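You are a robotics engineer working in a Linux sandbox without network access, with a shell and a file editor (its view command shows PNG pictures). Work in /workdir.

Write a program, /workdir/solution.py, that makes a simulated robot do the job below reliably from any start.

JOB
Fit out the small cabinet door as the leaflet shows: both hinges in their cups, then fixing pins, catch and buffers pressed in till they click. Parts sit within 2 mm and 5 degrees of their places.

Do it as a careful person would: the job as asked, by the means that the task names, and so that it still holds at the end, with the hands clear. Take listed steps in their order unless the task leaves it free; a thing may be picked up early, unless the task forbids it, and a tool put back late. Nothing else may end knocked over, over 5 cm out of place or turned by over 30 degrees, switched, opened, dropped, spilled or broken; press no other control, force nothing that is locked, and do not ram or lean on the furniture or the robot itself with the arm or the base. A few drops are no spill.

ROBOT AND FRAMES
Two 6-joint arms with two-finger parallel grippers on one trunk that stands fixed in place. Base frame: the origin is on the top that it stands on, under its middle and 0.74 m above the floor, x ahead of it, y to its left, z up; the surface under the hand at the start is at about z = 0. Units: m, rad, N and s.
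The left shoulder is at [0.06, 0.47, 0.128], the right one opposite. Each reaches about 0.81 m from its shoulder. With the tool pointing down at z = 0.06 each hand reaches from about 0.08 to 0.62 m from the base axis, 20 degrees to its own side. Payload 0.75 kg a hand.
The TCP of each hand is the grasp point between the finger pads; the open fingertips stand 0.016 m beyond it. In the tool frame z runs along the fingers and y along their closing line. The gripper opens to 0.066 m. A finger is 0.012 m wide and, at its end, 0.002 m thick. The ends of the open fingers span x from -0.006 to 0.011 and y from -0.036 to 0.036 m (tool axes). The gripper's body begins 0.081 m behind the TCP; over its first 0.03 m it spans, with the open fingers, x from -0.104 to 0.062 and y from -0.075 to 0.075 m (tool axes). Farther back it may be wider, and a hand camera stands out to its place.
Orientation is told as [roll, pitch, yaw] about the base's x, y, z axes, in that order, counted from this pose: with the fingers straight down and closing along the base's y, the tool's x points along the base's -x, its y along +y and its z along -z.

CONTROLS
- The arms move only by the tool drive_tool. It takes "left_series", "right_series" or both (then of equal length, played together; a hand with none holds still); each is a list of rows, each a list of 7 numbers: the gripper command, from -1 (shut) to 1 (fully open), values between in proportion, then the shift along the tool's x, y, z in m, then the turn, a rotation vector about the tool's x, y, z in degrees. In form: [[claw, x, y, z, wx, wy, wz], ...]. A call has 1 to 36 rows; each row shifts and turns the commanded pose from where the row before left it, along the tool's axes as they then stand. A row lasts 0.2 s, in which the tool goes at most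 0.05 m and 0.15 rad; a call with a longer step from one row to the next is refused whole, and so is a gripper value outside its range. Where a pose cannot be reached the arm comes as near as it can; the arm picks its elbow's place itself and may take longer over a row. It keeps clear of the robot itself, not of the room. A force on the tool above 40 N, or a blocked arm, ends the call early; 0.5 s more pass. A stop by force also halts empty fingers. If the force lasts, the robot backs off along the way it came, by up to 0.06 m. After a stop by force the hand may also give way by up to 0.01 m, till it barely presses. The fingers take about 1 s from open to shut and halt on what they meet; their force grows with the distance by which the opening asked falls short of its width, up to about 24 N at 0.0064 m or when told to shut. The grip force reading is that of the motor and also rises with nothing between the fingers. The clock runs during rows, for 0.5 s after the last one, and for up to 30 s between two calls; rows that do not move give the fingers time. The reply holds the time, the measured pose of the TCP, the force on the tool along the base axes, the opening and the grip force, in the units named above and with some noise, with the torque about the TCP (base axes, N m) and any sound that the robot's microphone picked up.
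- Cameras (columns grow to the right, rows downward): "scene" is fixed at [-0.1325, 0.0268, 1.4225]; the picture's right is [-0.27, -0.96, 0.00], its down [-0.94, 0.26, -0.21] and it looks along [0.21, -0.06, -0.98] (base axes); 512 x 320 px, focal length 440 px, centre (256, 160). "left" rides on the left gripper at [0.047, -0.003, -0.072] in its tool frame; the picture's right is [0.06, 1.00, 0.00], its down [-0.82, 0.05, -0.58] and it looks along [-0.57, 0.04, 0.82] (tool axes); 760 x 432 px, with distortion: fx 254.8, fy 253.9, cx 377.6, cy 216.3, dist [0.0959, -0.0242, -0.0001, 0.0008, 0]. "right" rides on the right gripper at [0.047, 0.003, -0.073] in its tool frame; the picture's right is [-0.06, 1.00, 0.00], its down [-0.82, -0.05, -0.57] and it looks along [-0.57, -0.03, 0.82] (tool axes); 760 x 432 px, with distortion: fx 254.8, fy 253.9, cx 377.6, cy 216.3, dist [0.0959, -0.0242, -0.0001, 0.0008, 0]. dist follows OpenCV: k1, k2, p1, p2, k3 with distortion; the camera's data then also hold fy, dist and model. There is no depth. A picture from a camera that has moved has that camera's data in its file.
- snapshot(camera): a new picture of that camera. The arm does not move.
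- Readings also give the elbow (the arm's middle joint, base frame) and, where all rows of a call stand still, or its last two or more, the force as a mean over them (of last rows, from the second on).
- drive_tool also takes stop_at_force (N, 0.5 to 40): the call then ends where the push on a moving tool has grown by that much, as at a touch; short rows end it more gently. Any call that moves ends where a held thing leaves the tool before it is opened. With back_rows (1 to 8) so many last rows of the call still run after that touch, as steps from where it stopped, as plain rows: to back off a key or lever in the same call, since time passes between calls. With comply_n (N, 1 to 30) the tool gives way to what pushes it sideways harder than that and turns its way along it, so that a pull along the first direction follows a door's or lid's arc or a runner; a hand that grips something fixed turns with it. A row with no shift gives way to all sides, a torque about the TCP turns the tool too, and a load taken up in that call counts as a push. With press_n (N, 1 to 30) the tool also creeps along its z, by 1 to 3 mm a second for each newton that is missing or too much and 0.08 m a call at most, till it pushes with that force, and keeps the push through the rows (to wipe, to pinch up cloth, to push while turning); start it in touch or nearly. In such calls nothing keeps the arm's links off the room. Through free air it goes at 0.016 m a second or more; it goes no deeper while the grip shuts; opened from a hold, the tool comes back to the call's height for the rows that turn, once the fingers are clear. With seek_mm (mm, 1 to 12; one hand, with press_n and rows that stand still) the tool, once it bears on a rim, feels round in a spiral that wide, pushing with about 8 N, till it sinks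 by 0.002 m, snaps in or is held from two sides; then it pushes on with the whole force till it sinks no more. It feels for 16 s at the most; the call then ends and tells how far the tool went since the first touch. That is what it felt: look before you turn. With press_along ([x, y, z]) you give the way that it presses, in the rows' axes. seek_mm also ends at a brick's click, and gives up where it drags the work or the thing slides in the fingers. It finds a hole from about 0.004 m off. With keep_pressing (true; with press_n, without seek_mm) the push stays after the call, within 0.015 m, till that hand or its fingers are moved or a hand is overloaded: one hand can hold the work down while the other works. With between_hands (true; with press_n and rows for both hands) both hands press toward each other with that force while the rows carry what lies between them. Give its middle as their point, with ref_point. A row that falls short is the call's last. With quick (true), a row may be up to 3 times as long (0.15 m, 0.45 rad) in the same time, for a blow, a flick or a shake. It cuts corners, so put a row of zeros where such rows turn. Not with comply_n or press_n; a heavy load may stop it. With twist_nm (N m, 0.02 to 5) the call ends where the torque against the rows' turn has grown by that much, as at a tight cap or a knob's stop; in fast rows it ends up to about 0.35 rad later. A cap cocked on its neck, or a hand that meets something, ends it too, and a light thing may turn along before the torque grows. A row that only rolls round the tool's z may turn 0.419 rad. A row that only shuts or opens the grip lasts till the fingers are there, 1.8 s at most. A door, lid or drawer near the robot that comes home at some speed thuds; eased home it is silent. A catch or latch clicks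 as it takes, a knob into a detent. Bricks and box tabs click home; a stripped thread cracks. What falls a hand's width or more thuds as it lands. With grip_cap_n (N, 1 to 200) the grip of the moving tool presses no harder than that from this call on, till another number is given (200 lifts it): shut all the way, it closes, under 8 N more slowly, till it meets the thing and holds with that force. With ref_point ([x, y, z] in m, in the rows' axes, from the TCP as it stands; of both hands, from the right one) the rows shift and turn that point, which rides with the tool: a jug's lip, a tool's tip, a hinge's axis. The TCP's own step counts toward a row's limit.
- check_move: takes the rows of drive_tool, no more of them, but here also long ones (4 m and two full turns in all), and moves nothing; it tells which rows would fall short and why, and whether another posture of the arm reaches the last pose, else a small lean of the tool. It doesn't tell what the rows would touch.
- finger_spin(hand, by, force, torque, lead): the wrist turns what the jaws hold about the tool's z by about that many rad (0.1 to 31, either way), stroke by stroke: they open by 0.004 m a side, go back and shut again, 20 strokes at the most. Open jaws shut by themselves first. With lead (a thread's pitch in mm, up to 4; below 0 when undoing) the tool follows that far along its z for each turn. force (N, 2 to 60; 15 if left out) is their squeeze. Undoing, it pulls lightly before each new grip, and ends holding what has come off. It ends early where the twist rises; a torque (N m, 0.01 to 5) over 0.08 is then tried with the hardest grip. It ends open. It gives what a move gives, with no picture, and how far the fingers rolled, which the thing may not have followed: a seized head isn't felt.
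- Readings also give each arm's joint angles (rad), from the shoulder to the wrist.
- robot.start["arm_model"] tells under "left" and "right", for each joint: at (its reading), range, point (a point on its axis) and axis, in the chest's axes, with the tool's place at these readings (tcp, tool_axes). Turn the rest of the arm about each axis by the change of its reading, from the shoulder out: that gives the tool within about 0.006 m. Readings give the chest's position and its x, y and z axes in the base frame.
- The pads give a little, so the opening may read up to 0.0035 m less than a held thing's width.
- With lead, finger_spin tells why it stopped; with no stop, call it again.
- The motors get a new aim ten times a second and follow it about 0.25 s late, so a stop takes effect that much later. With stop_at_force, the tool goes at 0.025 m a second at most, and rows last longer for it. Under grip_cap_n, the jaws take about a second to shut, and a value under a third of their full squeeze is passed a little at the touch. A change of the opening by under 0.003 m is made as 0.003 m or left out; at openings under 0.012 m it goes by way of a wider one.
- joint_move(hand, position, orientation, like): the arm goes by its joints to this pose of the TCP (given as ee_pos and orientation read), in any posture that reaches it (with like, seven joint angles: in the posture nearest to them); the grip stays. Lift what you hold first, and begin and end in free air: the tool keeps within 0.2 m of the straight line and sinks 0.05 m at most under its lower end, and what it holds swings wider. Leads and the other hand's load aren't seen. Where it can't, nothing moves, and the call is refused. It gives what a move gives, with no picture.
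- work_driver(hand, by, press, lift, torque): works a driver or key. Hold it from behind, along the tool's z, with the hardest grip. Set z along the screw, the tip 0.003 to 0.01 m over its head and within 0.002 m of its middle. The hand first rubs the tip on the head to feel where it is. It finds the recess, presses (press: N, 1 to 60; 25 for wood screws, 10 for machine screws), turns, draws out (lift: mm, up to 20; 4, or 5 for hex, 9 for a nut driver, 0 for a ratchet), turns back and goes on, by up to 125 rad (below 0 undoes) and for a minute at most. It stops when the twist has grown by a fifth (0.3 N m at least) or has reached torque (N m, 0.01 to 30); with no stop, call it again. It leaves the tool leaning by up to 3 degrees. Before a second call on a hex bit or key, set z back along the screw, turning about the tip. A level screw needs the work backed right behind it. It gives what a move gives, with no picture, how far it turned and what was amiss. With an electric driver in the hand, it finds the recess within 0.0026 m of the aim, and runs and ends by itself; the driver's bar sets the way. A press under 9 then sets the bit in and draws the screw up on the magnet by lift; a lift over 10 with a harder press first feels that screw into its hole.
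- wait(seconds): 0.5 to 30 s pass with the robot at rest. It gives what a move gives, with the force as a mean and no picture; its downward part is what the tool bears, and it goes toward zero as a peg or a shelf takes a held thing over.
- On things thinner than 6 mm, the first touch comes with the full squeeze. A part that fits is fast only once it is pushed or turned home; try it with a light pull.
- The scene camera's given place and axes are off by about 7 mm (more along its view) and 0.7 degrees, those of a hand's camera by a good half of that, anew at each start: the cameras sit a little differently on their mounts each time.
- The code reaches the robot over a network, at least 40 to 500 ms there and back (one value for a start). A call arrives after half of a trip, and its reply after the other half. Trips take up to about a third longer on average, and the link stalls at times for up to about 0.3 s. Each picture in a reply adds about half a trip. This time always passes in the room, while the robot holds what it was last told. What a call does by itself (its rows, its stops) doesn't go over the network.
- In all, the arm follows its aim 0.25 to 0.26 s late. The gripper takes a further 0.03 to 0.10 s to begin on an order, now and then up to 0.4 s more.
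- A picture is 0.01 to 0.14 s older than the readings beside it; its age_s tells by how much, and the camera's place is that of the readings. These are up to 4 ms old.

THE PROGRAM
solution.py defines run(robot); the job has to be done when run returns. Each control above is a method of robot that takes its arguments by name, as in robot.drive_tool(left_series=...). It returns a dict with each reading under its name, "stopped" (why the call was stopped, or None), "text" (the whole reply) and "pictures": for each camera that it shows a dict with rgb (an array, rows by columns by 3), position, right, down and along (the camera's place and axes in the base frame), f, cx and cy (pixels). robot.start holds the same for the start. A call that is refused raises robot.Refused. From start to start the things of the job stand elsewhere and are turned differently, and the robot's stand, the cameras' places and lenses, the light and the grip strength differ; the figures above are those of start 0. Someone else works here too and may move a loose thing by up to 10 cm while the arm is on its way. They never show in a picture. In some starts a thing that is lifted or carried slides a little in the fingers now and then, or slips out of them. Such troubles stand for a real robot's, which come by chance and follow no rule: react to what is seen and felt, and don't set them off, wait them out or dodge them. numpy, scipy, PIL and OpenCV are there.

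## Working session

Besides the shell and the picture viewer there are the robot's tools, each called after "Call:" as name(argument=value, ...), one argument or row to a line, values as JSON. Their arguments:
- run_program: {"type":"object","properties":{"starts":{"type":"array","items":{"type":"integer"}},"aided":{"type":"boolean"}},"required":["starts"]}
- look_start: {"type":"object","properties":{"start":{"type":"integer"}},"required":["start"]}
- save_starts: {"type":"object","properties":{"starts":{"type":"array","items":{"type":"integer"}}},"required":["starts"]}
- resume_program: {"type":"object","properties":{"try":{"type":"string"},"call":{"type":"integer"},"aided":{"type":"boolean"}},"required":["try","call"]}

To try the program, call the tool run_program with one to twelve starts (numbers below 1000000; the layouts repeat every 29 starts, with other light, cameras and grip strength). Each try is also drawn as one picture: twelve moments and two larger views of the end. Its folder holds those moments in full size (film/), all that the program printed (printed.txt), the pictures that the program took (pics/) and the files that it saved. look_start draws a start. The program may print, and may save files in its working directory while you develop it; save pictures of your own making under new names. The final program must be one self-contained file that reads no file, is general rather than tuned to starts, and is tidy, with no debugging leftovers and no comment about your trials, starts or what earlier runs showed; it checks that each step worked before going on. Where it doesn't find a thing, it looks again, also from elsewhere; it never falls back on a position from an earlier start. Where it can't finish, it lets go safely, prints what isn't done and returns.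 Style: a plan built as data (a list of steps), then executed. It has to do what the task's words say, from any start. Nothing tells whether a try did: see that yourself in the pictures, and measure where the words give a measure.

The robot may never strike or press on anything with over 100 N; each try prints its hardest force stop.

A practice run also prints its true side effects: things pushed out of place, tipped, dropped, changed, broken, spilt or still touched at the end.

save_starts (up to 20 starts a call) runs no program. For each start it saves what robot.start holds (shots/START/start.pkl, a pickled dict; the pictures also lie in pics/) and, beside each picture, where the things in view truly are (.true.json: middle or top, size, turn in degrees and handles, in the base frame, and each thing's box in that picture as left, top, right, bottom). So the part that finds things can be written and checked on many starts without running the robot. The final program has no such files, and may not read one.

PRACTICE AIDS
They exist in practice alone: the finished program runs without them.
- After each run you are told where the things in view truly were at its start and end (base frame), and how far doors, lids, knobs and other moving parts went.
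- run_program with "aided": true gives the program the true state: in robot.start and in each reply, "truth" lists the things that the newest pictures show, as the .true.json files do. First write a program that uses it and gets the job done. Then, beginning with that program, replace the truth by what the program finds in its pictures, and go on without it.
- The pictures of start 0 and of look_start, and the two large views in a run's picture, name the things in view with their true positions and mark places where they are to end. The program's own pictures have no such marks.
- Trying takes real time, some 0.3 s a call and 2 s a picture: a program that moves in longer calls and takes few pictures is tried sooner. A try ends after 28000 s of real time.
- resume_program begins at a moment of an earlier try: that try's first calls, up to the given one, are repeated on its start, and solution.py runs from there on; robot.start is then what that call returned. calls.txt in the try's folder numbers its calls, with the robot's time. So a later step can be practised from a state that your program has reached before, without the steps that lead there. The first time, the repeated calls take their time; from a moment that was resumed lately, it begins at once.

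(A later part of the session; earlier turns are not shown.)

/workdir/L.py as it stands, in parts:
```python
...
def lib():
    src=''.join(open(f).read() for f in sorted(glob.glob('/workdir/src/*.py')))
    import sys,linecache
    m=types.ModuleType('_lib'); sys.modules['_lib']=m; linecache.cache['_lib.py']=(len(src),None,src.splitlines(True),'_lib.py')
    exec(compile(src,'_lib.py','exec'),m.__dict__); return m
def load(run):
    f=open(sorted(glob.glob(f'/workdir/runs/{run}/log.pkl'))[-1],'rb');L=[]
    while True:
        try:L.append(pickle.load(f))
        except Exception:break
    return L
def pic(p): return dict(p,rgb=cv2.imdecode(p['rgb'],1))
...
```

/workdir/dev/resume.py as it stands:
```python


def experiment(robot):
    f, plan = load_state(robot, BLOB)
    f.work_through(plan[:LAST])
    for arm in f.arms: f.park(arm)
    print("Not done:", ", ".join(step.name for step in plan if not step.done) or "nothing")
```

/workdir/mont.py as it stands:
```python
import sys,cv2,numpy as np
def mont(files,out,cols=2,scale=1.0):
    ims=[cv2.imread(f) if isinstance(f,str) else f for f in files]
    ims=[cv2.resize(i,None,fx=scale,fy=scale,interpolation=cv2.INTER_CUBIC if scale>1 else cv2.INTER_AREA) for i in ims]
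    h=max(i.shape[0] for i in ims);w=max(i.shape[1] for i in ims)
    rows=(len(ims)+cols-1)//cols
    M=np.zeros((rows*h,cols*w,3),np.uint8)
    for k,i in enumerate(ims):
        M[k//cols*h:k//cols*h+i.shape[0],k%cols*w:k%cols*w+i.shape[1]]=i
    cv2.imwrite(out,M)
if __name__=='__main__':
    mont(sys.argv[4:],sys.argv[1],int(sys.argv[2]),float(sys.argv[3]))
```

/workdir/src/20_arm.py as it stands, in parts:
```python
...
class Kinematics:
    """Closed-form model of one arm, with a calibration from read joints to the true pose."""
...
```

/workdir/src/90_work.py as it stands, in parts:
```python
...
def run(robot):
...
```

```bash
cd /workdir && cat src/80_eyes.py dev/trace.py dev/state.py dev/log.py resume.py
```

```text
# ---------------------------------------------------------------- moving and looking

# Poses from which the left hand sights the door to calibrate itself; the right one mirrors them.
# Each is a place, then azimuth, lean, side lean and roll in degrees.
CALIBRATION_POSES = [((0.25, 0.17, 0.22), 50, 0, 0, 0), ((0.27, 0.08, 0.13), 62, -12, 0, 0),
                     ((0.25, 0.04, 0.12), 60, 30, 0, 0), ((0.30, 0.05, 0.13), 60, 0, 0, -70),
                     ((0.24, 0.04, 0.13), 60, 10, -25, 40), ((0.30, 0.05, 0.13), 55, 10, 25, 0),
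                     ((0.27, -0.02, 0.15), 60, 35, 0, 150), ((0.27, 0.02, 0.11), 60, 15, 0, -120)]
# Places that each hand looks at to survey its half of the table: distance from its shoulder, degrees inward.
SURVEY_PLACES = [(0.28, 5), (0.17, 15), (0.17, 80), (0.28, 45), (0.28, 85), (0.40, 82), (0.52, 76),
                 (0.40, 45), (0.50, 32), (0.52, 8), (0.40, 8)]
DOOR_WHITE = block(np.linspace(-70, 50, 7), np.linspace(-100, 100, 9), [0])


class Eyes:
    """Takes the hands around the bench and keeps track of what their cameras show."""

    def __init__(self, robot):
        self.arms = [Arm(robot, side) for side in ("left", "right")]
        self.bench = self.planner = None
        self.surveys = 0

    def park(self, arm):
        goal = frame([0.30, arm.outward * 0.40, 0.23], tool_axes(-arm.outward * 10 * DEG))
        if np.linalg.norm(twist_between(goal, arm.pose)) < 0.1:
            return
        if self.bench is None:
            arm.follow(arm.joint_line(arm.q, arm.joints_at(goal)))
        elif not self.move(arm, goal):
            raise Trouble(f"the {arm.side} arm finds no way back")

    def move(self, arm, tool, opening=None, then=None):
        """Go to a pose, from which another can be reached; False, with nothing moved, where there is no way."""
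        opening = arm.opening if opening is None else opening
        goals = [arm.joints_for(pose) for pose in (tool, tool if then is None else then)]
        if min(map(arm.slack, goals)) < -0.02:
            return False
        path = self.planner.route(arm, goals[0], arm.width if arm.held else min(opening, arm.width), arm.held)
        if path is None or not arm.allows(path + goals[1:]):
            return False
        arm.drift, arm.opening = np.eye(4), min(opening, arm.opening)
        if not arm.follow(path):
            raise Trouble(f"the {arm.side} arm was stopped on its way")
        if np.linalg.norm((tool - arm.pose)[:3, 3]) > 0.005:
            arm.slide(tool)
        if opening > arm.opening:
            arm.open_to(opening)
        return True

    def travel(self, arm, tool, opening=None, then=None):
        """Move one arm, with the other out of its way."""
        self.park(self.arms[arm is self.arms[0]])
        return self.move(arm, tool, opening, then)

    def calibrate(self):
        """Find the door, and from views of it how each arm and its camera differ from their readings."""
        for arm in self.arms:
            self.park(arm)
        door = None
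        for arm in self.arms:
            whites = []
            for place, azimuth, lean, side, roll in CALIBRATION_POSES:
                axes = tool_axes(-arm.outward * azimuth * DEG, lean * DEG, arm.outward * side * DEG)
                tool = frame(np.array(place) * [1, arm.outward, 1], axes @ rot(UP * arm.outward * roll * DEG))
                if arm.sightings:
                    tool = shifted(tool, (door[:3, 3] - X * 0.3) * [0.6, 0.5, 0])
                while arm.slack(arm.joints_for(tool)) < 0.02:
                    tool = shifted(tool, 0.01 * unit(arm.shoulder - tool[:3, 3]) * [1, 1, 0])
                arm.follow(arm.joint_line(arm.q, arm.joints_at(tool)))
                view = arm.snapshot()
                if not arm.sightings:
                    seen, share = rough_door(view)
                    if share < 0.4:
                        continue
                    door = seen if door is None else door
                    view.pose = door @ inverse(seen) @ view.pose
                doubt = (8 * MM, 2.5 * DEG) if len(arm.sightings) < 3 else (4 * MM, 1.5 * DEG)
                view.pose, information, count = sight_door(view, door, *doubt)
                if count > 50:
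                    arm.learn(view, information)
                    pixels = view.project(carry(door, DOOR_WHITE))
                    whites += list(sample(view.rgb, pixels[sample(view.free, pixels, 0) == 1]))
            self.park(arm)
            if len(arm.sightings) < 5:
                raise Trouble(f"the {arm.side} hand's camera cannot make out the door")
            arm.white = np.median([rgb / rgb.mean() for rgb in whites if 100 < rgb.min() and rgb.max() < 250], axis=0)
        self.bench = Bench(self.anchor(door), self.arms)
        self.planner = Planner(self.bench, self.arms)

    def anchor(self, door):
        """Shift the door, and all that was measured on it, till the shoulders stand where they should."""
        told = np.array([arm.shoulder for arm in self.arms])
        found = told + [arm.calibration[:3] for arm in self.arms]
        turn = rot(UP * wrap(bearing(told[0] - told[1]) - bearing(found[0] - found[1])))
        change = frame((told.mean(axis=0) - turn @ found.mean(axis=0)) * [1, 1, 0], turn)
        for arm in self.arms:
            arm.sightings = [(q, change @ seen, root) for q, seen, root in arm.sightings]
            arm.calibrate()
        return change @ door

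    def look(self, arm):
        """A picture; where it shows the door, that tells more exactly where the hand is."""
        view = arm.snapshot()
        parts = self.bench.fitted + self.bench.loose
        if arm.held:
            parts.append(Part(arm.held.kind, arm.true_pose(view.q) @ arm.held.pose))
        hidden = [view.around(body) for part in parts for body in part.bodies]
        pose, _, count = sight_door(view, self.bench.door, 1.2 * MM, 0.25 * DEG, hidden)
        arm.drift = np.eye(4)
        if count >= 20 and self.bench.from_rim(arm.pose[:3, 3]) < 0.03:
            arm.drift, view.pose = pose @ inverse(view.pose), pose
        return view

    def look_at(self, place, distance, wish, arms=None):
        for _, arm, tool in self.planner.viewpoints(place, distance, arms or self.arms, wish)[:12]:
            if self.travel(arm, tool, OPENING):
                return self.look(arm)
        return None

    def parts_in(self, sights, reach):
        """The loose parts in some views, each within some reach of the place that it was taken of."""
        def search(view, near, kinds, known):
            def wanted(place):
                return (np.linalg.norm(place - near) < reach and unit(place - view.pose[:3, 3])[2] < -0.55
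                        and self.bench.could_lie(place))

            view = copy.copy(view)
            bodies = self.bench.bodies() + [body for part in self.bench.fitted + known for body in part.bodies]
            view.free = view.free * (1 - view.filled([view.around(body) for body in bodies], 2))
            return find_parts(view, self.bench.door, wanted, kinds)

        hinges = distinct(best_first([part for sight in sights for part in search(*sight, [HINGE], [])]))
        return distinct(hinges + best_first([part for sight in sights
                                             for part in search(*sight, [CATCH, BUFFER, PIN], hinges)]))

    def survey(self):
        """Look over the whole table, each time from other places, and list the loose parts anew."""
        farther, around = [(0, 0), (0.05, 18), (-0.04, -10)][self.surveys % 3]
        self.surveys += 1
        views = []
        for arm, (radius, angle) in itertools.product(self.arms, SURVEY_PLACES):
            outward = heading(-arm.outward * min(angle + around, 95) * DEG)
            place = arm.shoulder * [1, 1, 0] + (radius + farther) * outward
            view = self.look_at(place, 0.26, lambda _, axes, ray: ramp(-axes[:, 0] @ outward, 0.3, 1) * ray[2] ** 4, [arm])
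            if view:
                self.bench.add(view)
                views.append((view, place))
        self.bench.map_out()
        self.bench.loose = self.parts_in(views, 0.3)

    def close_view(self, place, distance, unlike=None, arms=None):
        """A look at a place from above or, given another view, from well beside that one."""
        def wish(arm, axes, ray):
            handy = 1 - 0.2 * np.linalg.norm(arm.pose[:3, 3] - place) - 0.02 * np.linalg.norm(axes - arm.pose[:3, :3])
            if unlike is None:
                return handy * ray[2] ** 4
            apart = np.arccos(np.clip(ray @ unit(place - unlike.pose[:3, 3]), -1, 1))
            return handy * ramp(apart, 10 * DEG, 35 * DEG) * ray[2] ** 2

        for farther in (0, 0.04, 0.09):
            view = self.look_at(place, distance + farther, wish, arms)
            if view:
                return view
        raise Trouble("no camera gets near enough")

    def inspect(self, part):
        """Look closely for a loose part where it was last seen, and around there; gives it as it lies now."""
        bench, kind = self.bench, part.kind
        for distance in (0.125, 0.22, 0.125):
            view = self.close_view(part.place, distance + 1.2 * kind.radius)
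            found = self.parts_in([(view, part.place)], 0.16)
            bench.loose = distinct(found + [other for other in bench.loose if other is not part])
            seen = min((other for other in found if other.kind is kind), default=None,
                       key=lambda other: np.linalg.norm(other.place - part.place))
            if seen and distance < 0.2 and np.linalg.norm(seen.place - part.place) < 0.03:
                return self.measure(seen, view)
            if seen is None and distance > 0.2:
                break
            part = seen or part
        raise Trouble(f"the {kind.name} is not where it was seen")

    def measure(self, part, view):
        """Fix a loose part's pose; where it may lean or be tipped, that takes a second view."""
        kind, views = part.kind, [view]
        level = self.bench.level(part.place)
        if not level or part.match < 0.6 or kind is HINGE:
            views.append(self.close_view(part.place, 0.125 + 1.2 * kind.radius, unlike=view))
            guesses = [part.pose] + [kind.lying(part.place * [1, 1, 0] + UP * level, bearing(part.pose[:3, 0]), rest)
                                     for rest in range(2 * (kind is HINGE))]
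            seen = best_first([fit_part(views, kind, guess, leeway(3, 4, 15, 8), 7) for guess in guesses])[0]
            part.pose, part.match = kind.righted(seen.pose), seen.match
        flat = levelled(part, level)
        if flat is not None:
            seen = fit_part(views, kind, flat, leeway(2, 0.1, 0.3, 6), 3)
            part.pose, part.match = seen.pose, seen.match
        if part.match < 0.35:
            self.bench.loose.remove(part)
            raise Trouble(f"what looked like a {kind.name} is none")
        return part


def _install():
    import functools, time, traceback
    G = globals(); ctx = dict(robot=None, depth=0, fitter=None, stack=[])
    out = open('trace.txt', 'w')
    def now():
        f = ctx['fitter']
        return max(a.reply['t'] for a in f.arms) if f and hasattr(f, 'arms') else 0
    def say(*a):
        print(f"{ctx['robot'].n:4d} {now():6.0f} " + ' ' * ctx['depth'], *a, file=out); out.flush()
    def mm(v): return '[' + ' '.join(f'{x * 1000:.1f}' for x in v) + ']'
    def show(x):
        if isinstance(x, Part): return f"{x.kind.name}@{mm(x.place)} m{x.match:.2f} yaw{bearing(x.pose[:3, 1]) / DEG - 90:.0f} zx{np.round(x.pose[2, :3], 2).tolist()}"
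        if isinstance(x, Hold): return f"hold({x.arm.side} {x.grip.centre} w{x.grip.width} f{x.flip} l{x.lean / DEG:.0f} g{x.gap * 1000:.1f})"
        if isinstance(x, Arm): return f"{x.side}{mm(x.pose[:3, 3])} w{x.width * 1000:.1f} F{x.force.round(1).tolist()}"
        if isinstance(x, (Step, Kind)): return x.name
        if isinstance(x, (list, tuple)): return f"<{len(x)}:{show(x[0]) if len(x) else ''}{' ' + show(x[1]) if isinstance(x, tuple) and len(x) > 1 else ''}>"
        if isinstance(x, np.ndarray): return mm(x[:3, 3]) + f" az{bearing(-x[:3, 0]) / DEG:.0f} t{np.arccos(min(1, abs(x[2, 2]))) / DEG:.0f}" if x.shape == (4, 4) else mm(x) if x.shape == (3,) else 'arr'
        if isinstance(x, float): return f'{x:.4f}'
        return '' if x is None or callable(x) or isinstance(x, View) else str(x)
    def traced(cls, name, brief=False):
        f = getattr(cls, name)
        @functools.wraps(f)
        def g(self, *a, **k):
            head = f"{name}({', '.join(map(show, a))})"
            if not brief: say(head)
            ctx['depth'] += 1; ctx['stack'].append(name); t0 = time.time()
            try: r = f(self, *a, **k)
            except Trouble as e:
                ctx['depth'] -= 1; ctx['stack'].pop(); say('!!', head if brief else name, e); raise
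            ctx['depth'] -= 1; ctx['stack'].pop()
            extra = show(a[0]) if a and isinstance(a[0], Arm) and cls is not Planner else show(self) if cls is Arm else f'{time.time() - t0:.1f}s' if cls is Planner else ''
            if brief or r is not None: say(head if brief else name, '->', show(r), extra)
            return r
        setattr(cls, name, g)
    for n in 'calibrate survey inspect measure pick lay_down stage insert press fit recover check'.split():
        if hasattr(Fitter, n): traced(Fitter, n)
    for n in 'lower look_in_hand let_go'.split(): traced(Fitter, n, True)
    for n in 'fetchings fitting_holds spots pressings'.split(): traced(Planner, n, True)
    traced(Arm, 'settle', True); traced(Arm, 'push', True)
    work = Fitter.work_through
    def new_work(self, plan): ctx['plan'] = plan; return work(self, plan)
    Fitter.work_through = new_work
    inner = Fitter.fit
    def saving_fit(self, step):
        if 'plan' in ctx: ctx['robot'].note('state', blob=dump_state(ctx['robot'], (self, ctx['plan'])), step=step.name)
        return inner(self, step)
    Fitter.fit = saving_fit
    init = Eyes.__init__
    def new_init(self, robot): ctx['fitter'] = self; init(self, robot)
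    Eyes.__init__ = new_init
    look = Eyes.look
    def new_look(self, arm):
        v = look(self, arm); ctx['view'] = ctx['robot'].n; v.n = ctx['robot'].n
        ctx['robot'].note('view', side=arm.side, tag='/'.join(ctx['stack'][-2:]), pose=v.pose, q=v.q, mount=v.mount, width=v.width, white=arm.white, drift=arm.drift,
                          door=self.bench.door, held=arm.held and (arm.held.kind.name, arm.held.pose), fitted=[(p.kind.name, p.pose) for p in self.bench.fitted])
        if 'survey' not in ctx['stack']: say('look', show(arm), 'drift', mm(twist_between(arm.true_pose(arm.q), arm.pose)[:3]))
        return v
    Eyes.look = new_look
    move = Eyes.move
    def new_move(self, arm, tool, *a, **k):
        n = ctx['robot'].n; t0 = time.time(); ok = move(self, arm, tool, *a, **k)
        if not ok: say('no way', arm.side, show(tool), 'refused' if ctx['robot'].n > n else 'route', f'{time.time() - t0:.1f}s')
        elif ctx['stack'][-1:] not in (['survey'],): say('moved', arm.side, show(tool))
        return ok
    Eyes.move = new_move
    fit = G['fit_part']
    def new_fit(views, kind, pose, *a, **k):
        r = fit(views, kind, pose, *a, **k)
        if not ctx.get('finding'):
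            ctx['robot'].note('fit', views=[v.n for v in views], kind=kind.name, before=pose, after=r.pose, match=r.match, tag='/'.join(ctx['stack'][-2:]))
            d = twist_between(pose, r.pose); say('fit', show(r), 'moved', mm(r.place - carry(pose, kind.middle)), np.round(d[3:] / DEG, 1).tolist())
        return r
    G['fit_part'] = new_fit
    find = G['find_parts']
    def new_find(view, *a, **k):
        ctx['finding'] = True; r = find(view, *a, **k); ctx['finding'] = False
        ctx['robot'].note('found', view=view.n, parts=[(p.kind.name, p.pose, p.match) for p in r])
        if 'survey' not in ctx['stack'] and r: say('found', '; '.join(map(show, r)))
        return r
    G['find_parts'] = new_find
    survey = Fitter.survey
    def new_survey(self):
        survey(self); b = self.bench
        for p in b.loose: say('  loose', show(p))
        ctx['robot'].note('bench', door=b.door, leaflet=b.leaflet, racks=b.from_racks.astype(np.float16), walls=b.from_walls.astype(np.float16),
                          loose=[(p.kind.name, p.pose, p.match) for p in b.loose], cal=[a.calibration for a in self.arms], white=[a.white for a in self.arms])
    Fitter.survey = new_survey
    drive = Arm.drive
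    def new_drive(self, rows, **o):
        ok = drive(self, rows, **o)
        odd = [l for l in self.reply['text'].split('\n') if not l.startswith(('t:', 'left_', 'right_', 'chest', 'left joints', 'right joints', 'stops so far')) and l]
        if not ok or odd or ctx['stack'][-1:] == ['push']: say('drive', len(rows), ok, show(self), odd)
        return ok
    Arm.drive = new_drive
    plain = G['run']
    if 'BLOB' in G:
        load = G['load_state']
        def new_load(robot, blob):
            state = load(robot, blob); ctx['fitter'] = state[0]; return state
        G['load_state'] = new_load
    def run(robot):
        ctx['robot'] = Tap(robot)
        try: G.get('experiment', plain)(ctx['robot'])
        except Exception: say(traceback.format_exc()); raise
    G['run'] = run; G['say'] = say; G['show'] = show
_install()


def dump_state(robot, state):
    import io, pickle, zlib
    G = globals()
    class P(pickle.Pickler):
        def persistent_id(s, o):
            if o is robot: return ('robot', '')
            if isinstance(o, Kind): return ('kind', o.name)
            if isinstance(o, type) and G.get(o.__name__) is o and o.__module__ == Kind.__module__: return ('class', o.__name__)
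    bench = state[0].bench; votes = bench.votes; bench.votes = votes.astype(np.float16)
    replies = [a.reply for a in state[0].arms]
    for a in state[0].arms: a.reply = {'t': a.reply['t']}
    f = io.BytesIO(); P(f).dump(state); bench.votes = votes
    for a, r in zip(state[0].arms, replies): a.reply = r
    return zlib.compress(f.getvalue(), 1)


def load_state(robot, blob):
    import io, pickle, zlib
    G = globals()
    class U(pickle.Unpickler):
        def persistent_load(s, p):
            return robot if p[0] == 'robot' else {k.name: k for k in KINDS}[p[1]] if p[0] == 'kind' else G[p[1]]
    state = U(io.BytesIO(zlib.decompress(blob))).load()
    state[0].bench.votes = state[0].bench.votes.astype(float)
    return state


class Tap:
    """Development only: logs every call."""
    def __init__(s, robot):
        import pickle
        s.r = robot; s.start = robot.start; s.Refused = robot.Refused; s.f = open('log.pkl', 'wb'); s.n = 0
        s.truth = robot.start.get('truth'); s.put('start', {}, robot.start)
    def put(s, name, kw, out):
        import pickle
        o = dict(out)
        o['pictures'] = {c: {a: (cv2.imencode('.png', b)[1] if a == 'rgb' else b) for a, b in p.items()} for c, p in out.get('pictures', {}).items()}
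        pickle.dump((name, kw, o), s.f); s.f.flush()
    def note(s, name, **kw):
        import pickle
        pickle.dump(('note:' + name, kw, {'n': s.n}), s.f); s.f.flush()
    def __getattr__(s, name):
        def call(**kw):
            out = getattr(s.r, name)(**kw); s.n += 1; s.put(name, kw, out)
            if 'truth' in out: s.truth = out['truth']
            return out
        return call
"""resume.py run call [steps]: builds solution.py to go on from the checkpoint at that call"""
from L import *
import sys,base64
L=load(sys.argv[1]); c=[(o['n'],kw) for n,kw,o in L if n=='note:state']; print([(n,kw['step']) for n,kw in c])
kw=[kw for n,kw in c if n==int(sys.argv[2])][0]
open('dev/blob.py','w').write('\nimport base64\nLAST = %s\nBLOB = base64.b64decode(%r)\n'%(sys.argv[3] if len(sys.argv)>3 else 9,base64.b64encode(kw['blob']).decode()))
os.system('./mk.sh dev/blob.py dev/resume.py')
```

```bash
cd /workdir && ls -la --time-style=full-iso runs/ | tail -15; for d in runs/015_*; do echo $d; ls -la --time-style=full-iso $d | awk '{print $5,$7,$9}' | tr '\n' ';'; echo; done; ls /tmp/bash_jobs* | tail -3; ps aux | head -30
```

```text
drwxr-xr-x  4 agent agent 4096 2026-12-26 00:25:01.216274371 +0000 014_start1
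drwxr-xr-x  4 agent agent 4096 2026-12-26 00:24:50.100274846 +0000 014_start2
drwxr-xr-x  4 agent agent 4096 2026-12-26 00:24:24.552275937 +0000 014_start3
drwxr-xr-x  4 agent agent 4096 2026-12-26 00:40:51.628233768 +0000 015_start0
drwxr-xr-x  4 agent agent 4096 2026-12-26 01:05:33.316170469 +0000 015_start10
drwxr-xr-x  4 agent agent 4096 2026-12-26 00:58:13.648189252 +0000 015_start11
drwxr-xr-x  4 agent agent 4096 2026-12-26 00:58:46.460187850 +0000 015_start13
drwxr-xr-x  4 agent agent 4096 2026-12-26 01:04:17.120173724 +0000 015_start15
drwxr-xr-x  4 agent agent 4096 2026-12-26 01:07:36.720165197 +0000 015_start18
drwxr-xr-x  4 agent agent 4096 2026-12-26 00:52:27.132204056 +0000 015_start2
drwxr-xr-x  4 agent agent 4096 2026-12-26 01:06:39.644167635 +0000 015_start3
drwxr-xr-x  4 agent agent 4096 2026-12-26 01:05:26.184170774 +0000 015_start5
drwxr-xr-x  4 agent agent 4096 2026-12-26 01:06:25.120168256 +0000 015_start6
drwxr-xr-x  4 agent agent 4096 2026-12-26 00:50:56.188207941 +0000 015_start7
drwxr-xr-x  4 agent agent 4096 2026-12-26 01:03:07.540176697 +0000 015_start9
runs/015_start0
  ;4096 00:40:51.628233768 .;4096 00:41:16.728232696 ..;4096 08:27:30.931037609 .link;6305904 00:41:46.300231433 log.pkl;4096 00:41:46.224684093 pics;0 00:40:50.924592320 printed.txt;93557 00:40:50.576126451 solution.py;25 00:40:51.672233766 trace.txt;
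runs/015_start10
  ;4096 01:05:33.316170469 .;4096 00:41:16.728232696 ..;22408 00:00:00.000000000 calls.txt;4096 01:05:33.056170480 film;1621370 00:00:00.000000000 film.png;88209726 01:04:56.024172062 log.pkl;12288 01:04:47.724172417 pics;139 01:04:56.024172062 printed.txt;93557 00:41:16.742488317 solution.py;100461 01:04:56.024172062 trace.txt;
runs/015_start11
  ;4096 00:58:13.648189252 .;4096 00:41:16.728232696 ..;13208 00:00:00.000000000 calls.txt;4096 00:58:12.244189312 film;1575417 00:00:00.000000000 film.png;71030506 00:57:49.814509746 log.pkl;12288 00:57:41.804945835 pics;415 00:57:49.814509746 printed.txt;93557 00:40:36.223134502 solution.py;63331 00:57:49.814509746 trace.txt;
runs/015_start13
  ;4096 00:58:46.460187850 .;4096 00:41:16.728232696 ..;16366 00:00:00.000000000 calls.txt;4096 00:58:46.312187857 film;1616965 00:00:00.000000000 film.png;82818057 00:58:26.616188698 log.pkl;12288 00:58:10.213329779 pics;490 00:58:26.616188698 printed.txt;93557 00:40:36.392088434 solution.py;64658 00:58:26.616188698 trace.txt;
runs/015_start15
  ;4096 01:04:17.120173724 .;4096 00:41:16.728232696 ..;21254 00:00:00.000000000 calls.txt;4096 01:04:16.220173763 film;1445707 00:00:00.000000000 film.png;78434200 01:03:41.412779847 log.pkl;12288 01:03:26.764551239 pics;62 01:03:41.416175250 printed.txt;93557 00:41:16.639341863 solution.py;93358 01:03:41.416175250 trace.txt;
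runs/015_start18
  ;4096 01:07:36.720165197 .;4096 00:41:16.728232696 ..;23677 00:00:00.000000000 calls.txt;4096 01:07:36.436165209 film;1511632 00:00:00.000000000 film.png;107343566 01:06:55.407507179 log.pkl;20480 01:06:46.516867972 pics;323 01:06:55.408166962 printed.txt;93557 00:40:54.597348739 solution.py;98262 01:06:55.408166962 trace.txt;
runs/015_start2
  ;4096 00:52:27.132204056 .;4096 00:41:16.728232696 ..;8448 00:00:00.000000000 calls.txt;4096 00:52:27.052204059 film;1534795 00:00:00.000000000 film.png;40406625 00:52:11.400204728 log.pkl;4096 00:52:10.191258560 pics;3184 00:52:11.644204717 printed.txt;93557 00:40:36.537214383 solution.py;35326 00:52:11.636204718 trace.txt;
runs/015_start3
  ;4096 01:06:39.644167635 .;4096 00:41:16.728232696 ..;24673 00:00:00.000000000 calls.txt;4096 01:06:39.280167651 film;1498550 00:00:00.000000000 film.png;107849722 01:06:00.703725677 log.pkl;16384 01:05:50.705231490 pics;287 01:06:00.704169299 printed.txt;93557 00:40:50.856790886 solution.py;101898 01:06:00.704169299 trace.txt;
runs/015_start5
  ;4096 01:05:26.184170774 .;4096 00:41:16.728232696 ..;20552 00:00:00.000000000 calls.txt;4096 01:05:26.028170780 film;1575998 00:00:00.000000000 film.png;81523862 01:04:40.012172746 log.pkl;12288 01:04:27.945516092 pics;116 01:04:40.012172746 printed.txt;93557 00:40:52.724117886 solution.py;87336 01:04:40.012172746 trace.txt;
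runs/015_start6
  ;4096 01:06:25.120168256 .;4096 00:41:16.728232696 ..;19554 00:00:00.000000000 calls.txt;4096 01:06:24.712168273 film;1532377 00:00:00.000000000 film.png;87201931 01:05:58.261518925 log.pkl;12288 01:05:37.724866530 pics;70 01:05:58.264169403 printed.txt;93557 00:40:36.696234406 solution.py;83323 01:05:58.261518925 trace.txt;
runs/015_start7
  ;4096 00:50:56.188207941 .;4096 00:41:16.728232696 ..;8086 00:00:00.000000000 calls.txt;4096 00:50:56.104207944 film;1654343 00:00:00.000000000 film.png;52070321 00:50:37.065167322 log.pkl;4096 00:50:28.686998745 pics;381 00:50:37.065167322 printed.txt;93557 00:41:14.435288791 solution.py;35760 00:50:37.065167322 trace.txt;
runs/015_start9
  ;4096 01:03:07.540176697 .;4096 00:41:16.728232696 ..;19315 00:00:00.000000000 calls.txt;4096 01:03:07.384176703 film;1485359 00:00:00.000000000 film.png;79535078 01:02:17.572823091 log.pkl;12288 01:02:00.010027982 pics;18 01:02:17.572823091 printed.txt;93557 00:41:11.263183956 solution.py;86293 01:02:17.572823091 trace.txt;
834f4a0140cc
USER       PID %CPU %MEM    VSZ   RSS TTY      STAT START   TIME COMMAND
root         1  0.4  0.3  65528 13588 ?        S<Ll Dec25   2:25 /process_api --firecracker-init --addr 0.0.0.0:2024 --max-ws-buffer-size 32768 --block-local-connections --log-vsock-port 5002 --control-vsock-port 5001 --listen-vsock-port 2024 --tcp-readiness-only --auth-required
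root         2  0.0  0.0      0     0 ?        S    Dec25   0:00 [kthreadd]
root         3  0.0  0.0      0     0 ?        S    Dec25   0:00 [pool_workqueue_release]
root         4  0.0  0.0      0     0 ?        I<   Dec25   0:00 [kworker/R-rcu_gp]
root         5  0.0  0.0      0     0 ?        I<   Dec25   0:00 [kworker/R-sync_wq]
root         6  0.0  0.0      0     0 ?        I<   Dec25   0:00 [kworker/R-kvfree_rcu_reclaim]
root         7  0.0  0.0      0     0 ?        I<   Dec25   0:00 [kworker/R-slub_flushwq]
root         8  0.0  0.0      0     0 ?        I<   Dec25   0:00 [kworker/R-netns]
root        10  0.0  0.0      0     0 ?        I<   Dec25   0:00 [kworker/0:0H-kblockd]
root        13  0.0  0.0      0     0 ?        I<   Dec25   0:00 [kworker/R-mm_percpu_wq]
root        14  0.0  0.0      0     0 ?        S    Dec25   0:00 [ksoftirqd/0]
root        15  0.0  0.0      0     0 ?        I    Dec25   0:05 [rcu_preempt]
root        16  0.0  0.0      0     0 ?        S    Dec25   0:00 [rcu_exp_par_gp_kthread_worker/0]
root        17  0.0  0.0      0     0 ?        S    Dec25   0:00 [rcu_exp_gp_kthread_worker]
root        18  0.0  0.0      0     0 ?        S    Dec25   0:00 [migration/0]
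root        19  0.0  0.0      0     0 ?        I<   Dec25   0:00 [kworker/R-vmap_drain]
root        20  0.0  0.0      0     0 ?        I<   Dec25   0:00 [kworker/R-vmap_drain_helpers]
root        21  0.0  0.0      0     0 ?        S    Dec25   0:00 [cpuhp/0]
root        22  0.0  0.0      0     0 ?        S    Dec25   0:00 [cpuhp/1]
root        23  0.0  0.0      0     0 ?        S    Dec25   0:00 [migration/1]
root        24  0.0  0.0      0     0 ?        S    Dec25   0:00 [ksoftirqd/1]
root        26  0.0  0.0      0     0 ?        I<   Dec25   0:00 [kworker/1:0H-kblockd]
root        27  0.0  0.0      0     0 ?        S    Dec25   0:00 [kdevtmpfs]
root        28  0.0  0.0      0     0 ?        I<   Dec25   0:00 [kworker/R-inet_frag_wq]
root        29  0.0  0.0      0     0 ?        I    Dec25   0:00 [rcu_tasks_kthread]
root        30  0.0  0.0      0     0 ?        I    Dec25   0:00 [rcu_tasks_rude_kthread]
root        31  0.0  0.0      0     0 ?        I<   Dec25   0:00 [kworker/R-cgroup_pidlist_destroy]
root        32  0.0  0.0      0     0 ?        S    Dec25   0:00 [kauditd]
root        33  0.0  0.0      0     0 ?        S<   Dec25   0:00 [pr/ttyS0]
```

```bash
cd /workdir && cat L.py | head -40; ls -la --time-style=full-iso runs/015_start0/.link runs/015_start0/pics; cat runs/015_start0/trace.txt; python3 - <<'E'
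from L import *
L=load('015_start0')
print(len(L))
for n,kw,o in L[-6:]: print(n, {k:(len(v) if isinstance(v,list) else v) for k,v in kw.items()}, o.get('t'), o.get('stopped'))
E
ps aux | grep -v '\[' | head; df -h /workdir | tail -1; free -m; dmesg 2>/dev/null | tail -5
```

```text
import pickle,glob,cv2,numpy as np,runpy,types,os
np.set_printoptions(precision=2,suppress=True,linewidth=200)
from mont import mont
def lib():
    src=''.join(open(f).read() for f in sorted(glob.glob('/workdir/src/*.py')))
    import sys,linecache
    m=types.ModuleType('_lib'); sys.modules['_lib']=m; linecache.cache['_lib.py']=(len(src),None,src.splitlines(True),'_lib.py')
    exec(compile(src,'_lib.py','exec'),m.__dict__); return m
def load(run):
    f=open(sorted(glob.glob(f'/workdir/runs/{run}/log.pkl'))[-1],'rb');L=[]
    while True:
        try:L.append(pickle.load(f))
        except Exception:break
    return L
def pic(p): return dict(p,rgb=cv2.imdecode(p['rgb'],1))
def views(L,S):
    out=[]
    for n,kw,o in L:
        if n=='snapshot': last=(o['pictures'][kw['camera']],o.get('truth'))
        if n=='note:view':
            v=S.View(pic(last[0]),kw['pose'],kw['q'],kw['mount'],kw['width']);v.tag=kw['tag'];v.side=kw['side'];v.truth=last[1];v.n=o['n'];v.kw=kw;out.append(v)
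    return out
def bgr(v): return np.ascontiguousarray(np.clip(v.rgb,0,255).astype(np.uint8)[:,:,::-1])
RUNS9=[0,2,3,5,6,7,9,10,11,13,15,18]
def door_of(L): return [kw['door'] for n,kw,o in L if n=='note:sight'][0]
def all_truth(L):
    seen={}
    for n,kw,o in L:
        for t in o.get('truth') or []: seen[(t['name'],tuple(t['centre']))]=t
    return list(seen.values())
def to_world(L,S):
    d=[t for t in all_truth(L) if t['name']=='small cabinet door'][0]
    return door_of(L)@S.inverse(S.frame([*d['centre'][:2],0.018]))
def crop(im,c,h,s):
    M=np.array([[s,0,s*(h-c[0])],[0,s,s*(h-c[1])]],float)
    return cv2.warpAffine(im,M,(int(2*h*s),int(2*h*s)),flags=cv2.INTER_CUBIC)
def whiten(L,V,S):
    door=door_of(L); g=np.array([[x,y,0] for x in np.linspace(-.07,.05,7) for y in np.linspace(-.1,.1,9)])
    for side in ('left','right'):
        w=[]
runs/015_start0/.link:
total 268
drwxr-xr-x 2 agent agent 4096 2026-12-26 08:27:30.931037609 +0000 .
drwxr-xr-x 4 agent agent 4096 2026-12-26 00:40:51.628233768 +0000 ..
-rw-r--r-- 1 agent agent 4169 1970-01-01 00:00:00.000000000 +0000 answer0
-rw-r--r-- 1 agent agent 2696 1970-01-01 00:00:00.000000000 +0000 answer1
-rw-r--r-- 1 agent agent 1107 1970-01-01 00:00:00.000000000 +0000 answer10
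-rw-r--r-- 1 agent agent 2696 1970-01-01 00:00:00.000000000 +0000 answer11
-rw-r--r-- 1 agent agent 1676 1970-01-01 00:00:00.000000000 +0000 answer12
-rw-r--r-- 1 agent agent 3263 1970-01-01 00:00:00.000000000 +0000 answer13
-rw-r--r-- 1 agent agent 1107 1970-01-01 00:00:00.000000000 +0000 answer14
-rw-r--r-- 1 agent agent 2704 1970-01-01 00:00:00.000000000 +0000 answer15
-rw-r--r-- 1 agent agent 1676 1970-01-01 00:00:00.000000000 +0000 answer16
-rw-r--r-- 1 agent agent 3265 1970-01-01 00:00:00.000000000 +0000 answer17
-rw-r--r-- 1 agent agent 3261 1970-01-01 00:00:00.000000000 +0000 answer18
-rw-r--r-- 1 agent agent 1249 1970-01-01 00:00:00.000000000 +0000 answer19
-rw-r--r-- 1 agent agent 2556 1970-01-01 00:00:00.000000000 +0000 answer2
-rw-r--r-- 1 agent agent 2840 1970-01-01 00:00:00.000000000 +0000 answer20
-rw-r--r-- 1 agent agent 2858 1970-01-01 00:00:00.000000000 +0000 answer21
-rw-r--r-- 1 agent agent 1251 1970-01-01 00:00:00.000000000 +0000 answer22
-rw-r--r-- 1 agent agent 2858 1970-01-01 00:00:00.000000000 +0000 answer23
-rw-r--r-- 1 agent agent 1109 1970-01-01 00:00:00.000000000 +0000 answer24
-rw-r--r-- 1 agent agent 2712 1970-01-01 00:00:00.000000000 +0000 answer25
-rw-r--r-- 1 agent agent  966 1970-01-01 00:00:00.000000000 +0000 answer26
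-rw-r--r-- 1 agent agent 2565 1970-01-01 00:00:00.000000000 +0000 answer27
-rw-r--r-- 1 agent agent 1251 1970-01-01 00:00:00.000000000 +0000 answer28
-rw-r--r-- 1 agent agent 2842 1970-01-01 00:00:00.000000000 +0000 answer29
-rw-r--r-- 1 agent agent 2704 1970-01-01 00:00:00.000000000 +0000 answer3
-rw-r--r-- 1 agent agent  966 1970-01-01 00:00:00.000000000 +0000 answer30
-rw-r--r-- 1 agent agent 1249 1970-01-01 00:00:00.000000000 +0000 answer4
-rw-r--r-- 1 agent agent 2838 1970-01-01 00:00:00.000000000 +0000 answer5
-rw-r--r-- 1 agent agent 1249 1970-01-01 00:00:00.000000000 +0000 answer6
-rw-r--r-- 1 agent agent 2840 1970-01-01 00:00:00.000000000 +0000 answer7
-rw-r--r-- 1 agent agent 1107 1970-01-01 00:00:00.000000000 +0000 answer8
-rw-r--r-- 1 agent agent 2702 1970-01-01 00:00:00.000000000 +0000 answer9
-rw-r--r-- 1 agent agent 1983 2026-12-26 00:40:51.683826290 +0000 call1
-rw-r--r-- 1 agent agent   63 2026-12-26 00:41:05.596344511 +0000 call10
-rw-r--r-- 1 agent agent 2798 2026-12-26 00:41:07.171488539 +0000 call11
-rw-r--r-- 1 agent agent   63 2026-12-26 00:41:09.036122912 +0000 call12
-rw-r--r-- 1 agent agent 1698 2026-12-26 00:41:11.203743542 +0000 call13
-rw-r--r-- 1 agent agent   63 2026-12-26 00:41:12.838600485 +0000 call14
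-rw-r--r-- 1 agent agent 3807 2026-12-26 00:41:14.400232795 +0000 call15
-rw-r--r-- 1 agent agent   63 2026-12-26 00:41:17.134567045 +0000 call16
-rw-r--r-- 1 agent agent 5059 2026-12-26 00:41:18.472232622 +0000 call17
-rw-r--r-- 1 agent agent 1744 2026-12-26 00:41:22.041962430 +0000 call18
-rw-r--r-- 1 agent agent   63 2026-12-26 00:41:23.313813541 +0000 call19
-rw-r--r-- 1 agent agent  896 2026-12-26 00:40:53.280233698 +0000 call2
-rw-r--r-- 1 agent agent 1953 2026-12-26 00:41:24.645757607 +0000 call20
-rw-r--r-- 1 agent agent 1312 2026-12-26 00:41:26.493214452 +0000 call21
-rw-r--r-- 1 agent agent   64 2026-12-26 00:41:27.573536539 +0000 call22
-rw-r--r-- 1 agent agent  868 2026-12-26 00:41:31.857564552 +0000 call23
-rw-r--r-- 1 agent agent   64 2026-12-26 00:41:33.148231995 +0000 call24
-rw-r--r-- 1 agent agent 1161 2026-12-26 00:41:34.302532310 +0000 call25
-rw-r--r-- 1 agent agent   64 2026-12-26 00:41:35.466252696 +0000 call26
-rw-r--r-- 1 agent agent 1956 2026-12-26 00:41:39.090199904 +0000 call27
-rw-r--r-- 1 agent agent   64 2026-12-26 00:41:40.532231679 +0000 call28
-rw-r--r-- 1 agent agent 2810 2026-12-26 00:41:42.218233079 +0000 call29
-rw-r--r-- 1 agent agent 1302 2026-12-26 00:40:54.268435154 +0000 call3
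-rw-r--r-- 1 agent agent   64 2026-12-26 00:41:44.266819719 +0000 call30
-rw-r--r-- 1 agent agent   63 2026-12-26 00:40:55.418597919 +0000 call4
-rw-r--r-- 1 agent agent  734 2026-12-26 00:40:58.615301699 +0000 call5
-rw-r--r-- 1 agent agent   63 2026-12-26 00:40:59.740233422 +0000 call6
-rw-r--r-- 1 agent agent 1177 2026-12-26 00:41:01.400490608 +0000 call7
-rw-r--r-- 1 agent agent   63 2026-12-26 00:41:02.559496313 +0000 call8
-rw-r--r-- 1 agent agent 1991 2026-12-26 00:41:03.960233242 +0000 call9
-rw-r--r-- 1 agent agent    4 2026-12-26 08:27:30.931037609 +0000 end
-rw-r--r-- 1 agent agent    5 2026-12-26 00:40:50.924592320 +0000 pid
-rw-r--r-- 1 agent agent    0 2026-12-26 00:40:51.576233771 +0000 up

runs/015_start0/pics:
total 6256
drwxr-xr-x 2 agent agent   4096 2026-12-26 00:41:46.224684093 +0000 .
drwxr-xr-x 4 agent agent   4096 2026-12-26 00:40:51.628233768 +0000 ..
-rw-r--r-- 1 agent agent    277 1970-01-01 00:00:00.000000000 +0000 000_left.json
-rw-r--r-- 1 agent agent 393626 1970-01-01 00:00:00.000000000 +0000 000_left.png
-rw-r--r-- 1 agent agent    280 1970-01-01 00:00:00.000000000 +0000 000_right.json
-rw-r--r-- 1 agent agent 389259 1970-01-01 00:00:00.000000000 +0000 000_right.png
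-rw-r--r-- 1 agent agent    197 1970-01-01 00:00:00.000000000 +0000 000_scene.json
-rw-r--r-- 1 agent agent 255123 1970-01-01 00:00:00.000000000 +0000 000_scene.png
-rw-r--r-- 1 agent agent    275 1970-01-01 00:00:00.000000000 +0000 005_left.json
-rw-r--r-- 1 agent agent 409666 1970-01-01 00:00:00.000000000 +0000 005_left.png
-rw-r--r-- 1 agent agent    276 1970-01-01 00:00:00.000000000 +0000 008_left.json
-rw-r--r-- 1 agent agent 390613 1970-01-01 00:00:00.000000000 +0000 008_left.png
-rw-r--r-- 1 agent agent    278 1970-01-01 00:00:00.000000000 +0000 010_left.json
-rw-r--r-- 1 agent agent 395076 1970-01-01 00:00:00.000000000 +0000 010_left.png
-rw-r--r-- 1 agent agent    276 1970-01-01 00:00:00.000000000 +0000 013_left.json
-rw-r--r-- 1 agent agent 391395 1970-01-01 00:00:00.000000000 +0000 013_left.png
-rw-r--r-- 1 agent agent    278 1970-01-01 00:00:00.000000000 +0000 015_left.json
-rw-r--r-- 1 agent agent 391506 1970-01-01 00:00:00.000000000 +0000 015_left.png
-rw-r--r-- 1 agent agent    275 1970-01-01 00:00:00.000000000 +0000 018_left.json
-rw-r--r-- 1 agent agent 416448 1970-01-01 00:00:00.000000000 +0000 018_left.png
-rw-r--r-- 1 agent agent    279 1970-01-01 00:00:00.000000000 +0000 021_left.json
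-rw-r--r-- 1 agent agent 391247 1970-01-01 00:00:00.000000000 +0000 021_left.png
-rw-r--r-- 1 agent agent    278 1970-01-01 00:00:00.000000000 +0000 025_left.json
-rw-r--r-- 1 agent agent 391490 1970-01-01 00:00:00.000000000 +0000 025_left.png
-rw-r--r-- 1 agent agent    272 1970-01-01 00:00:00.000000000 +0000 029_right.json
-rw-r--r-- 1 agent agent 425079 1970-01-01 00:00:00.000000000 +0000 029_right.png
-rw-r--r-- 1 agent agent    275 1970-01-01 00:00:00.000000000 +0000 032_right.json
-rw-r--r-- 1 agent agent 394106 1970-01-01 00:00:00.000000000 +0000 032_right.png
-rw-r--r-- 1 agent agent    278 1970-01-01 00:00:00.000000000 +0000 034_right.json
-rw-r--r-- 1 agent agent 426687 1970-01-01 00:00:00.000000000 +0000 034_right.png
-rw-r--r-- 1 agent agent    277 1970-01-01 00:00:00.000000000 +0000 037_right.json
-rw-r--r-- 1 agent agent 406660 1970-01-01 00:00:00.000000000 +0000 037_right.png
-rw-r--r-- 1 agent agent    279 1970-01-01 00:00:00.000000000 +0000 039_right.json
-rw-r--r-- 1 agent agent 424805 1970-01-01 00:00:00.000000000 +0000 039_right.png
   0      0  calibrate()
31
drive_tool {'right_series': 8} 55.6 None
snapshot {'camera': 'right'} None None
drive_tool {'right_series': 14} 59.4 None
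snapshot {'camera': 'right'} None None
drive_tool {'right_series': 20} 64.3 None
snapshot {'camera': 'right'} None None
USER       PID %CPU %MEM    VSZ   RSS TTY      STAT START   TIME COMMAND
root         1  0.4  0.3  65528 13596 ?        S<Ll Dec25   2:25 /process_api --firecracker-init --addr 0.0.0.0:2024 --max-ws-buffer-size 32768 --block-local-connections --log-vsock-port 5002 --control-vsock-port 5001 --listen-vsock-port 2024 --tcp-readiness-only --auth-required
agent      446  0.0  0.1   6168  5204 ?        Ss   Dec25   0:00 bash /dev/fd/3
agent     4470  0.0  0.0   6168  3396 ?        S    08:28   0:00 bash /dev/fd/3
agent     4471  0.0  0.0   5908  3036 ?        S    08:28   0:00 bash /dev/fd/3
agent     4479  0.0  0.1   7112  4224 ?        R    08:28   0:00 ps aux
agent     4481  0.0  0.0   7696  3260 ?        S    08:28   0:00 head
/dev/vda        252G  4.4G   77G   6% /
               total        used        free      shared  buff/cache   available
Mem:            3984         358        3592          13         266        3625
Swap:              0           0           0
```

```bash
cd /workdir && cat > replay.py <<'E'
"""Replays a run's replies into the current source (as long as the calls agree)."""
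from L import *
import sys,faulthandler
class Fake:
    class Refused(Exception): pass
    def __init__(s,L):
        s.L=[e for e in L if not e[0].startswith('note:')]; s.i=0; s.start=s.out()
    def out(s):
        o=dict(s.L[s.i][2]); o['pictures']={c:pic(p) for c,p in o.get('pictures',{}).items()}; s.i+=1; return o
    def __getattr__(s,name):
        def call(**kw):
            if s.i>=len(s.L): raise SystemExit('log is at its end at call %d'%s.i)
            assert s.L[s.i][0]==name,(s.i,name,s.L[s.i][0]); return s.out()
        return call
if __name__=='__main__':
    faulthandler.dump_traceback_later(40,exit=True)
    S=lib(); r=Fake(load(sys.argv[1])); S.run(r)
E
timeout 100 python3 replay.py 015_start0 2>&1 | tail -12; grep -n "while " src/*.py
```

```text
Timeout (0:00:40)!
Thread 0x00007eff8b8f6780 (most recent call first):
  File "_lib.py", line 166 in ideal_joints
  File "_lib.py", line 192 in joints_for
  File "_lib.py", line 1297 in calibrate
  File "_lib.py", line 1696 in run
  File "/workdir/replay.py", line 17 in <module>
src/80_eyes.py:69:                while arm.slack(arm.joints_for(tool)) < 0.02:
```

```bash
cd /workdir
cat > /tmp/a.py <<'E'
from replay import *
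S=lib(); r=Fake(load('015_start0'))
orig=S.Kinematics.slack; cnt=[0]
def slack(self,q):
    v=orig(self,q)
    if v<0.02 and self.side=='right':
        cnt[0]+=1
        if cnt[0]<25: print(round(v,3),q, )
        if cnt[0]>25: print(self.limits.T); raise SystemExit
    return v
S.Kinematics.slack=slack
S.run(r)
E
PYTHONPATH=. timeout 100 python3 /tmp/a.py | tail -30; tail -25 runs/015_start2/trace.txt | head -12 | cut -c1-220; grep -n "" runs/015_start2/trace.txt | grep -B14 Traceback | cut -c1-220
```

```text
  File "solution.py", line 1283, in travel
    return self.move(arm, tool, opening, then)
           ~~~~~~~~~^^^^^^^^^^^^^^^^^^^^^^^^^^
  File "solution.py", line 1813, in new_move
    n = ctx['robot'].n; t0 = time.time(); ok = move(self, arm, tool, *a, **k)
                                               ~~~~^^^^^^^^^^^^^^^^^^^^^^^^^^
  File "solution.py", line 1272, in move
    if not arm.follow(path):
           ~~~~~~~~~~^^^^^^
  File "solution.py", line 284, in follow
    done = self.drive(self.rows_through(commands), **options)
  File "solution.py", line 1842, in new_drive
305: 368    578     drive 2 True left[402.6 91.6 52.7] w0.0 F[-0.6, 0.3, 2.9] []
306: 369    580     drive 2 True left[402.5 91.6 52.7] w0.0 F[-0.8, 1.5, 4.2] []
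307: 370    581     drive 2 True left[402.9 91.8 51.5] w0.0 F[-0.1, 0.9, 6.0] []
308: 371    582     drive 2 True left[403.4 92.2 49.9] w0.0 F[-3.2, 3.4, 12.1] []
309: 372    583     drive 2 True left[403.5 92.5 45.8] w0.0 F[0.8, 0.4, 12.3] ['heard: snap']
310: 373    584     drive 3 True left[403.6 92.2 45.9] w0.0 F[3.8, -3.5, 3.7] []
311: 373    584    push([3.0 0.0 16.0], 26) -> [400.4 92.7 29.8] left[403.6 92.2 45.9] w0.0 F[3.8, -3.5, 3.7]
312: 374    586   press -> <2:True -0.0007> 
313: 374    586  fit(fixing pin 2)
314: 374    586   inspect(pin@[511.2 -333.8 6.0] m0.97 yaw24 zx[1.0, 0.0, 0.02])
315: 376    590    moved left [300.0 400.0 230.0] az-10 t0
316: 379    595    moved right [542.8 -330.2 69.3] az17 t12
317: 380    595    look right[543.4 -330.5 67.2] w65.7 F[4.3, 1.3, 0.1] drift [0.0 0.0 0.0]
318: 380    595    found pin@[482.7 -270.9 6.7] m1.00 yaw-37 zx[1.0, 0.02, -0.01]
319: 381    595    Traceback (most recent call last):Traceback (most recent call last):
  File "/tmp/a.py", line 1, in <module>
    from replay import *
  File "/workdir/replay.py", line 2, in <module>
    from L import *
  File "/workdir/L.py", line 1, in <module>
    import pickle,glob,cv2,numpy as np,runpy,types,os
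ModuleNotFoundError: No module named 'cv2'
```

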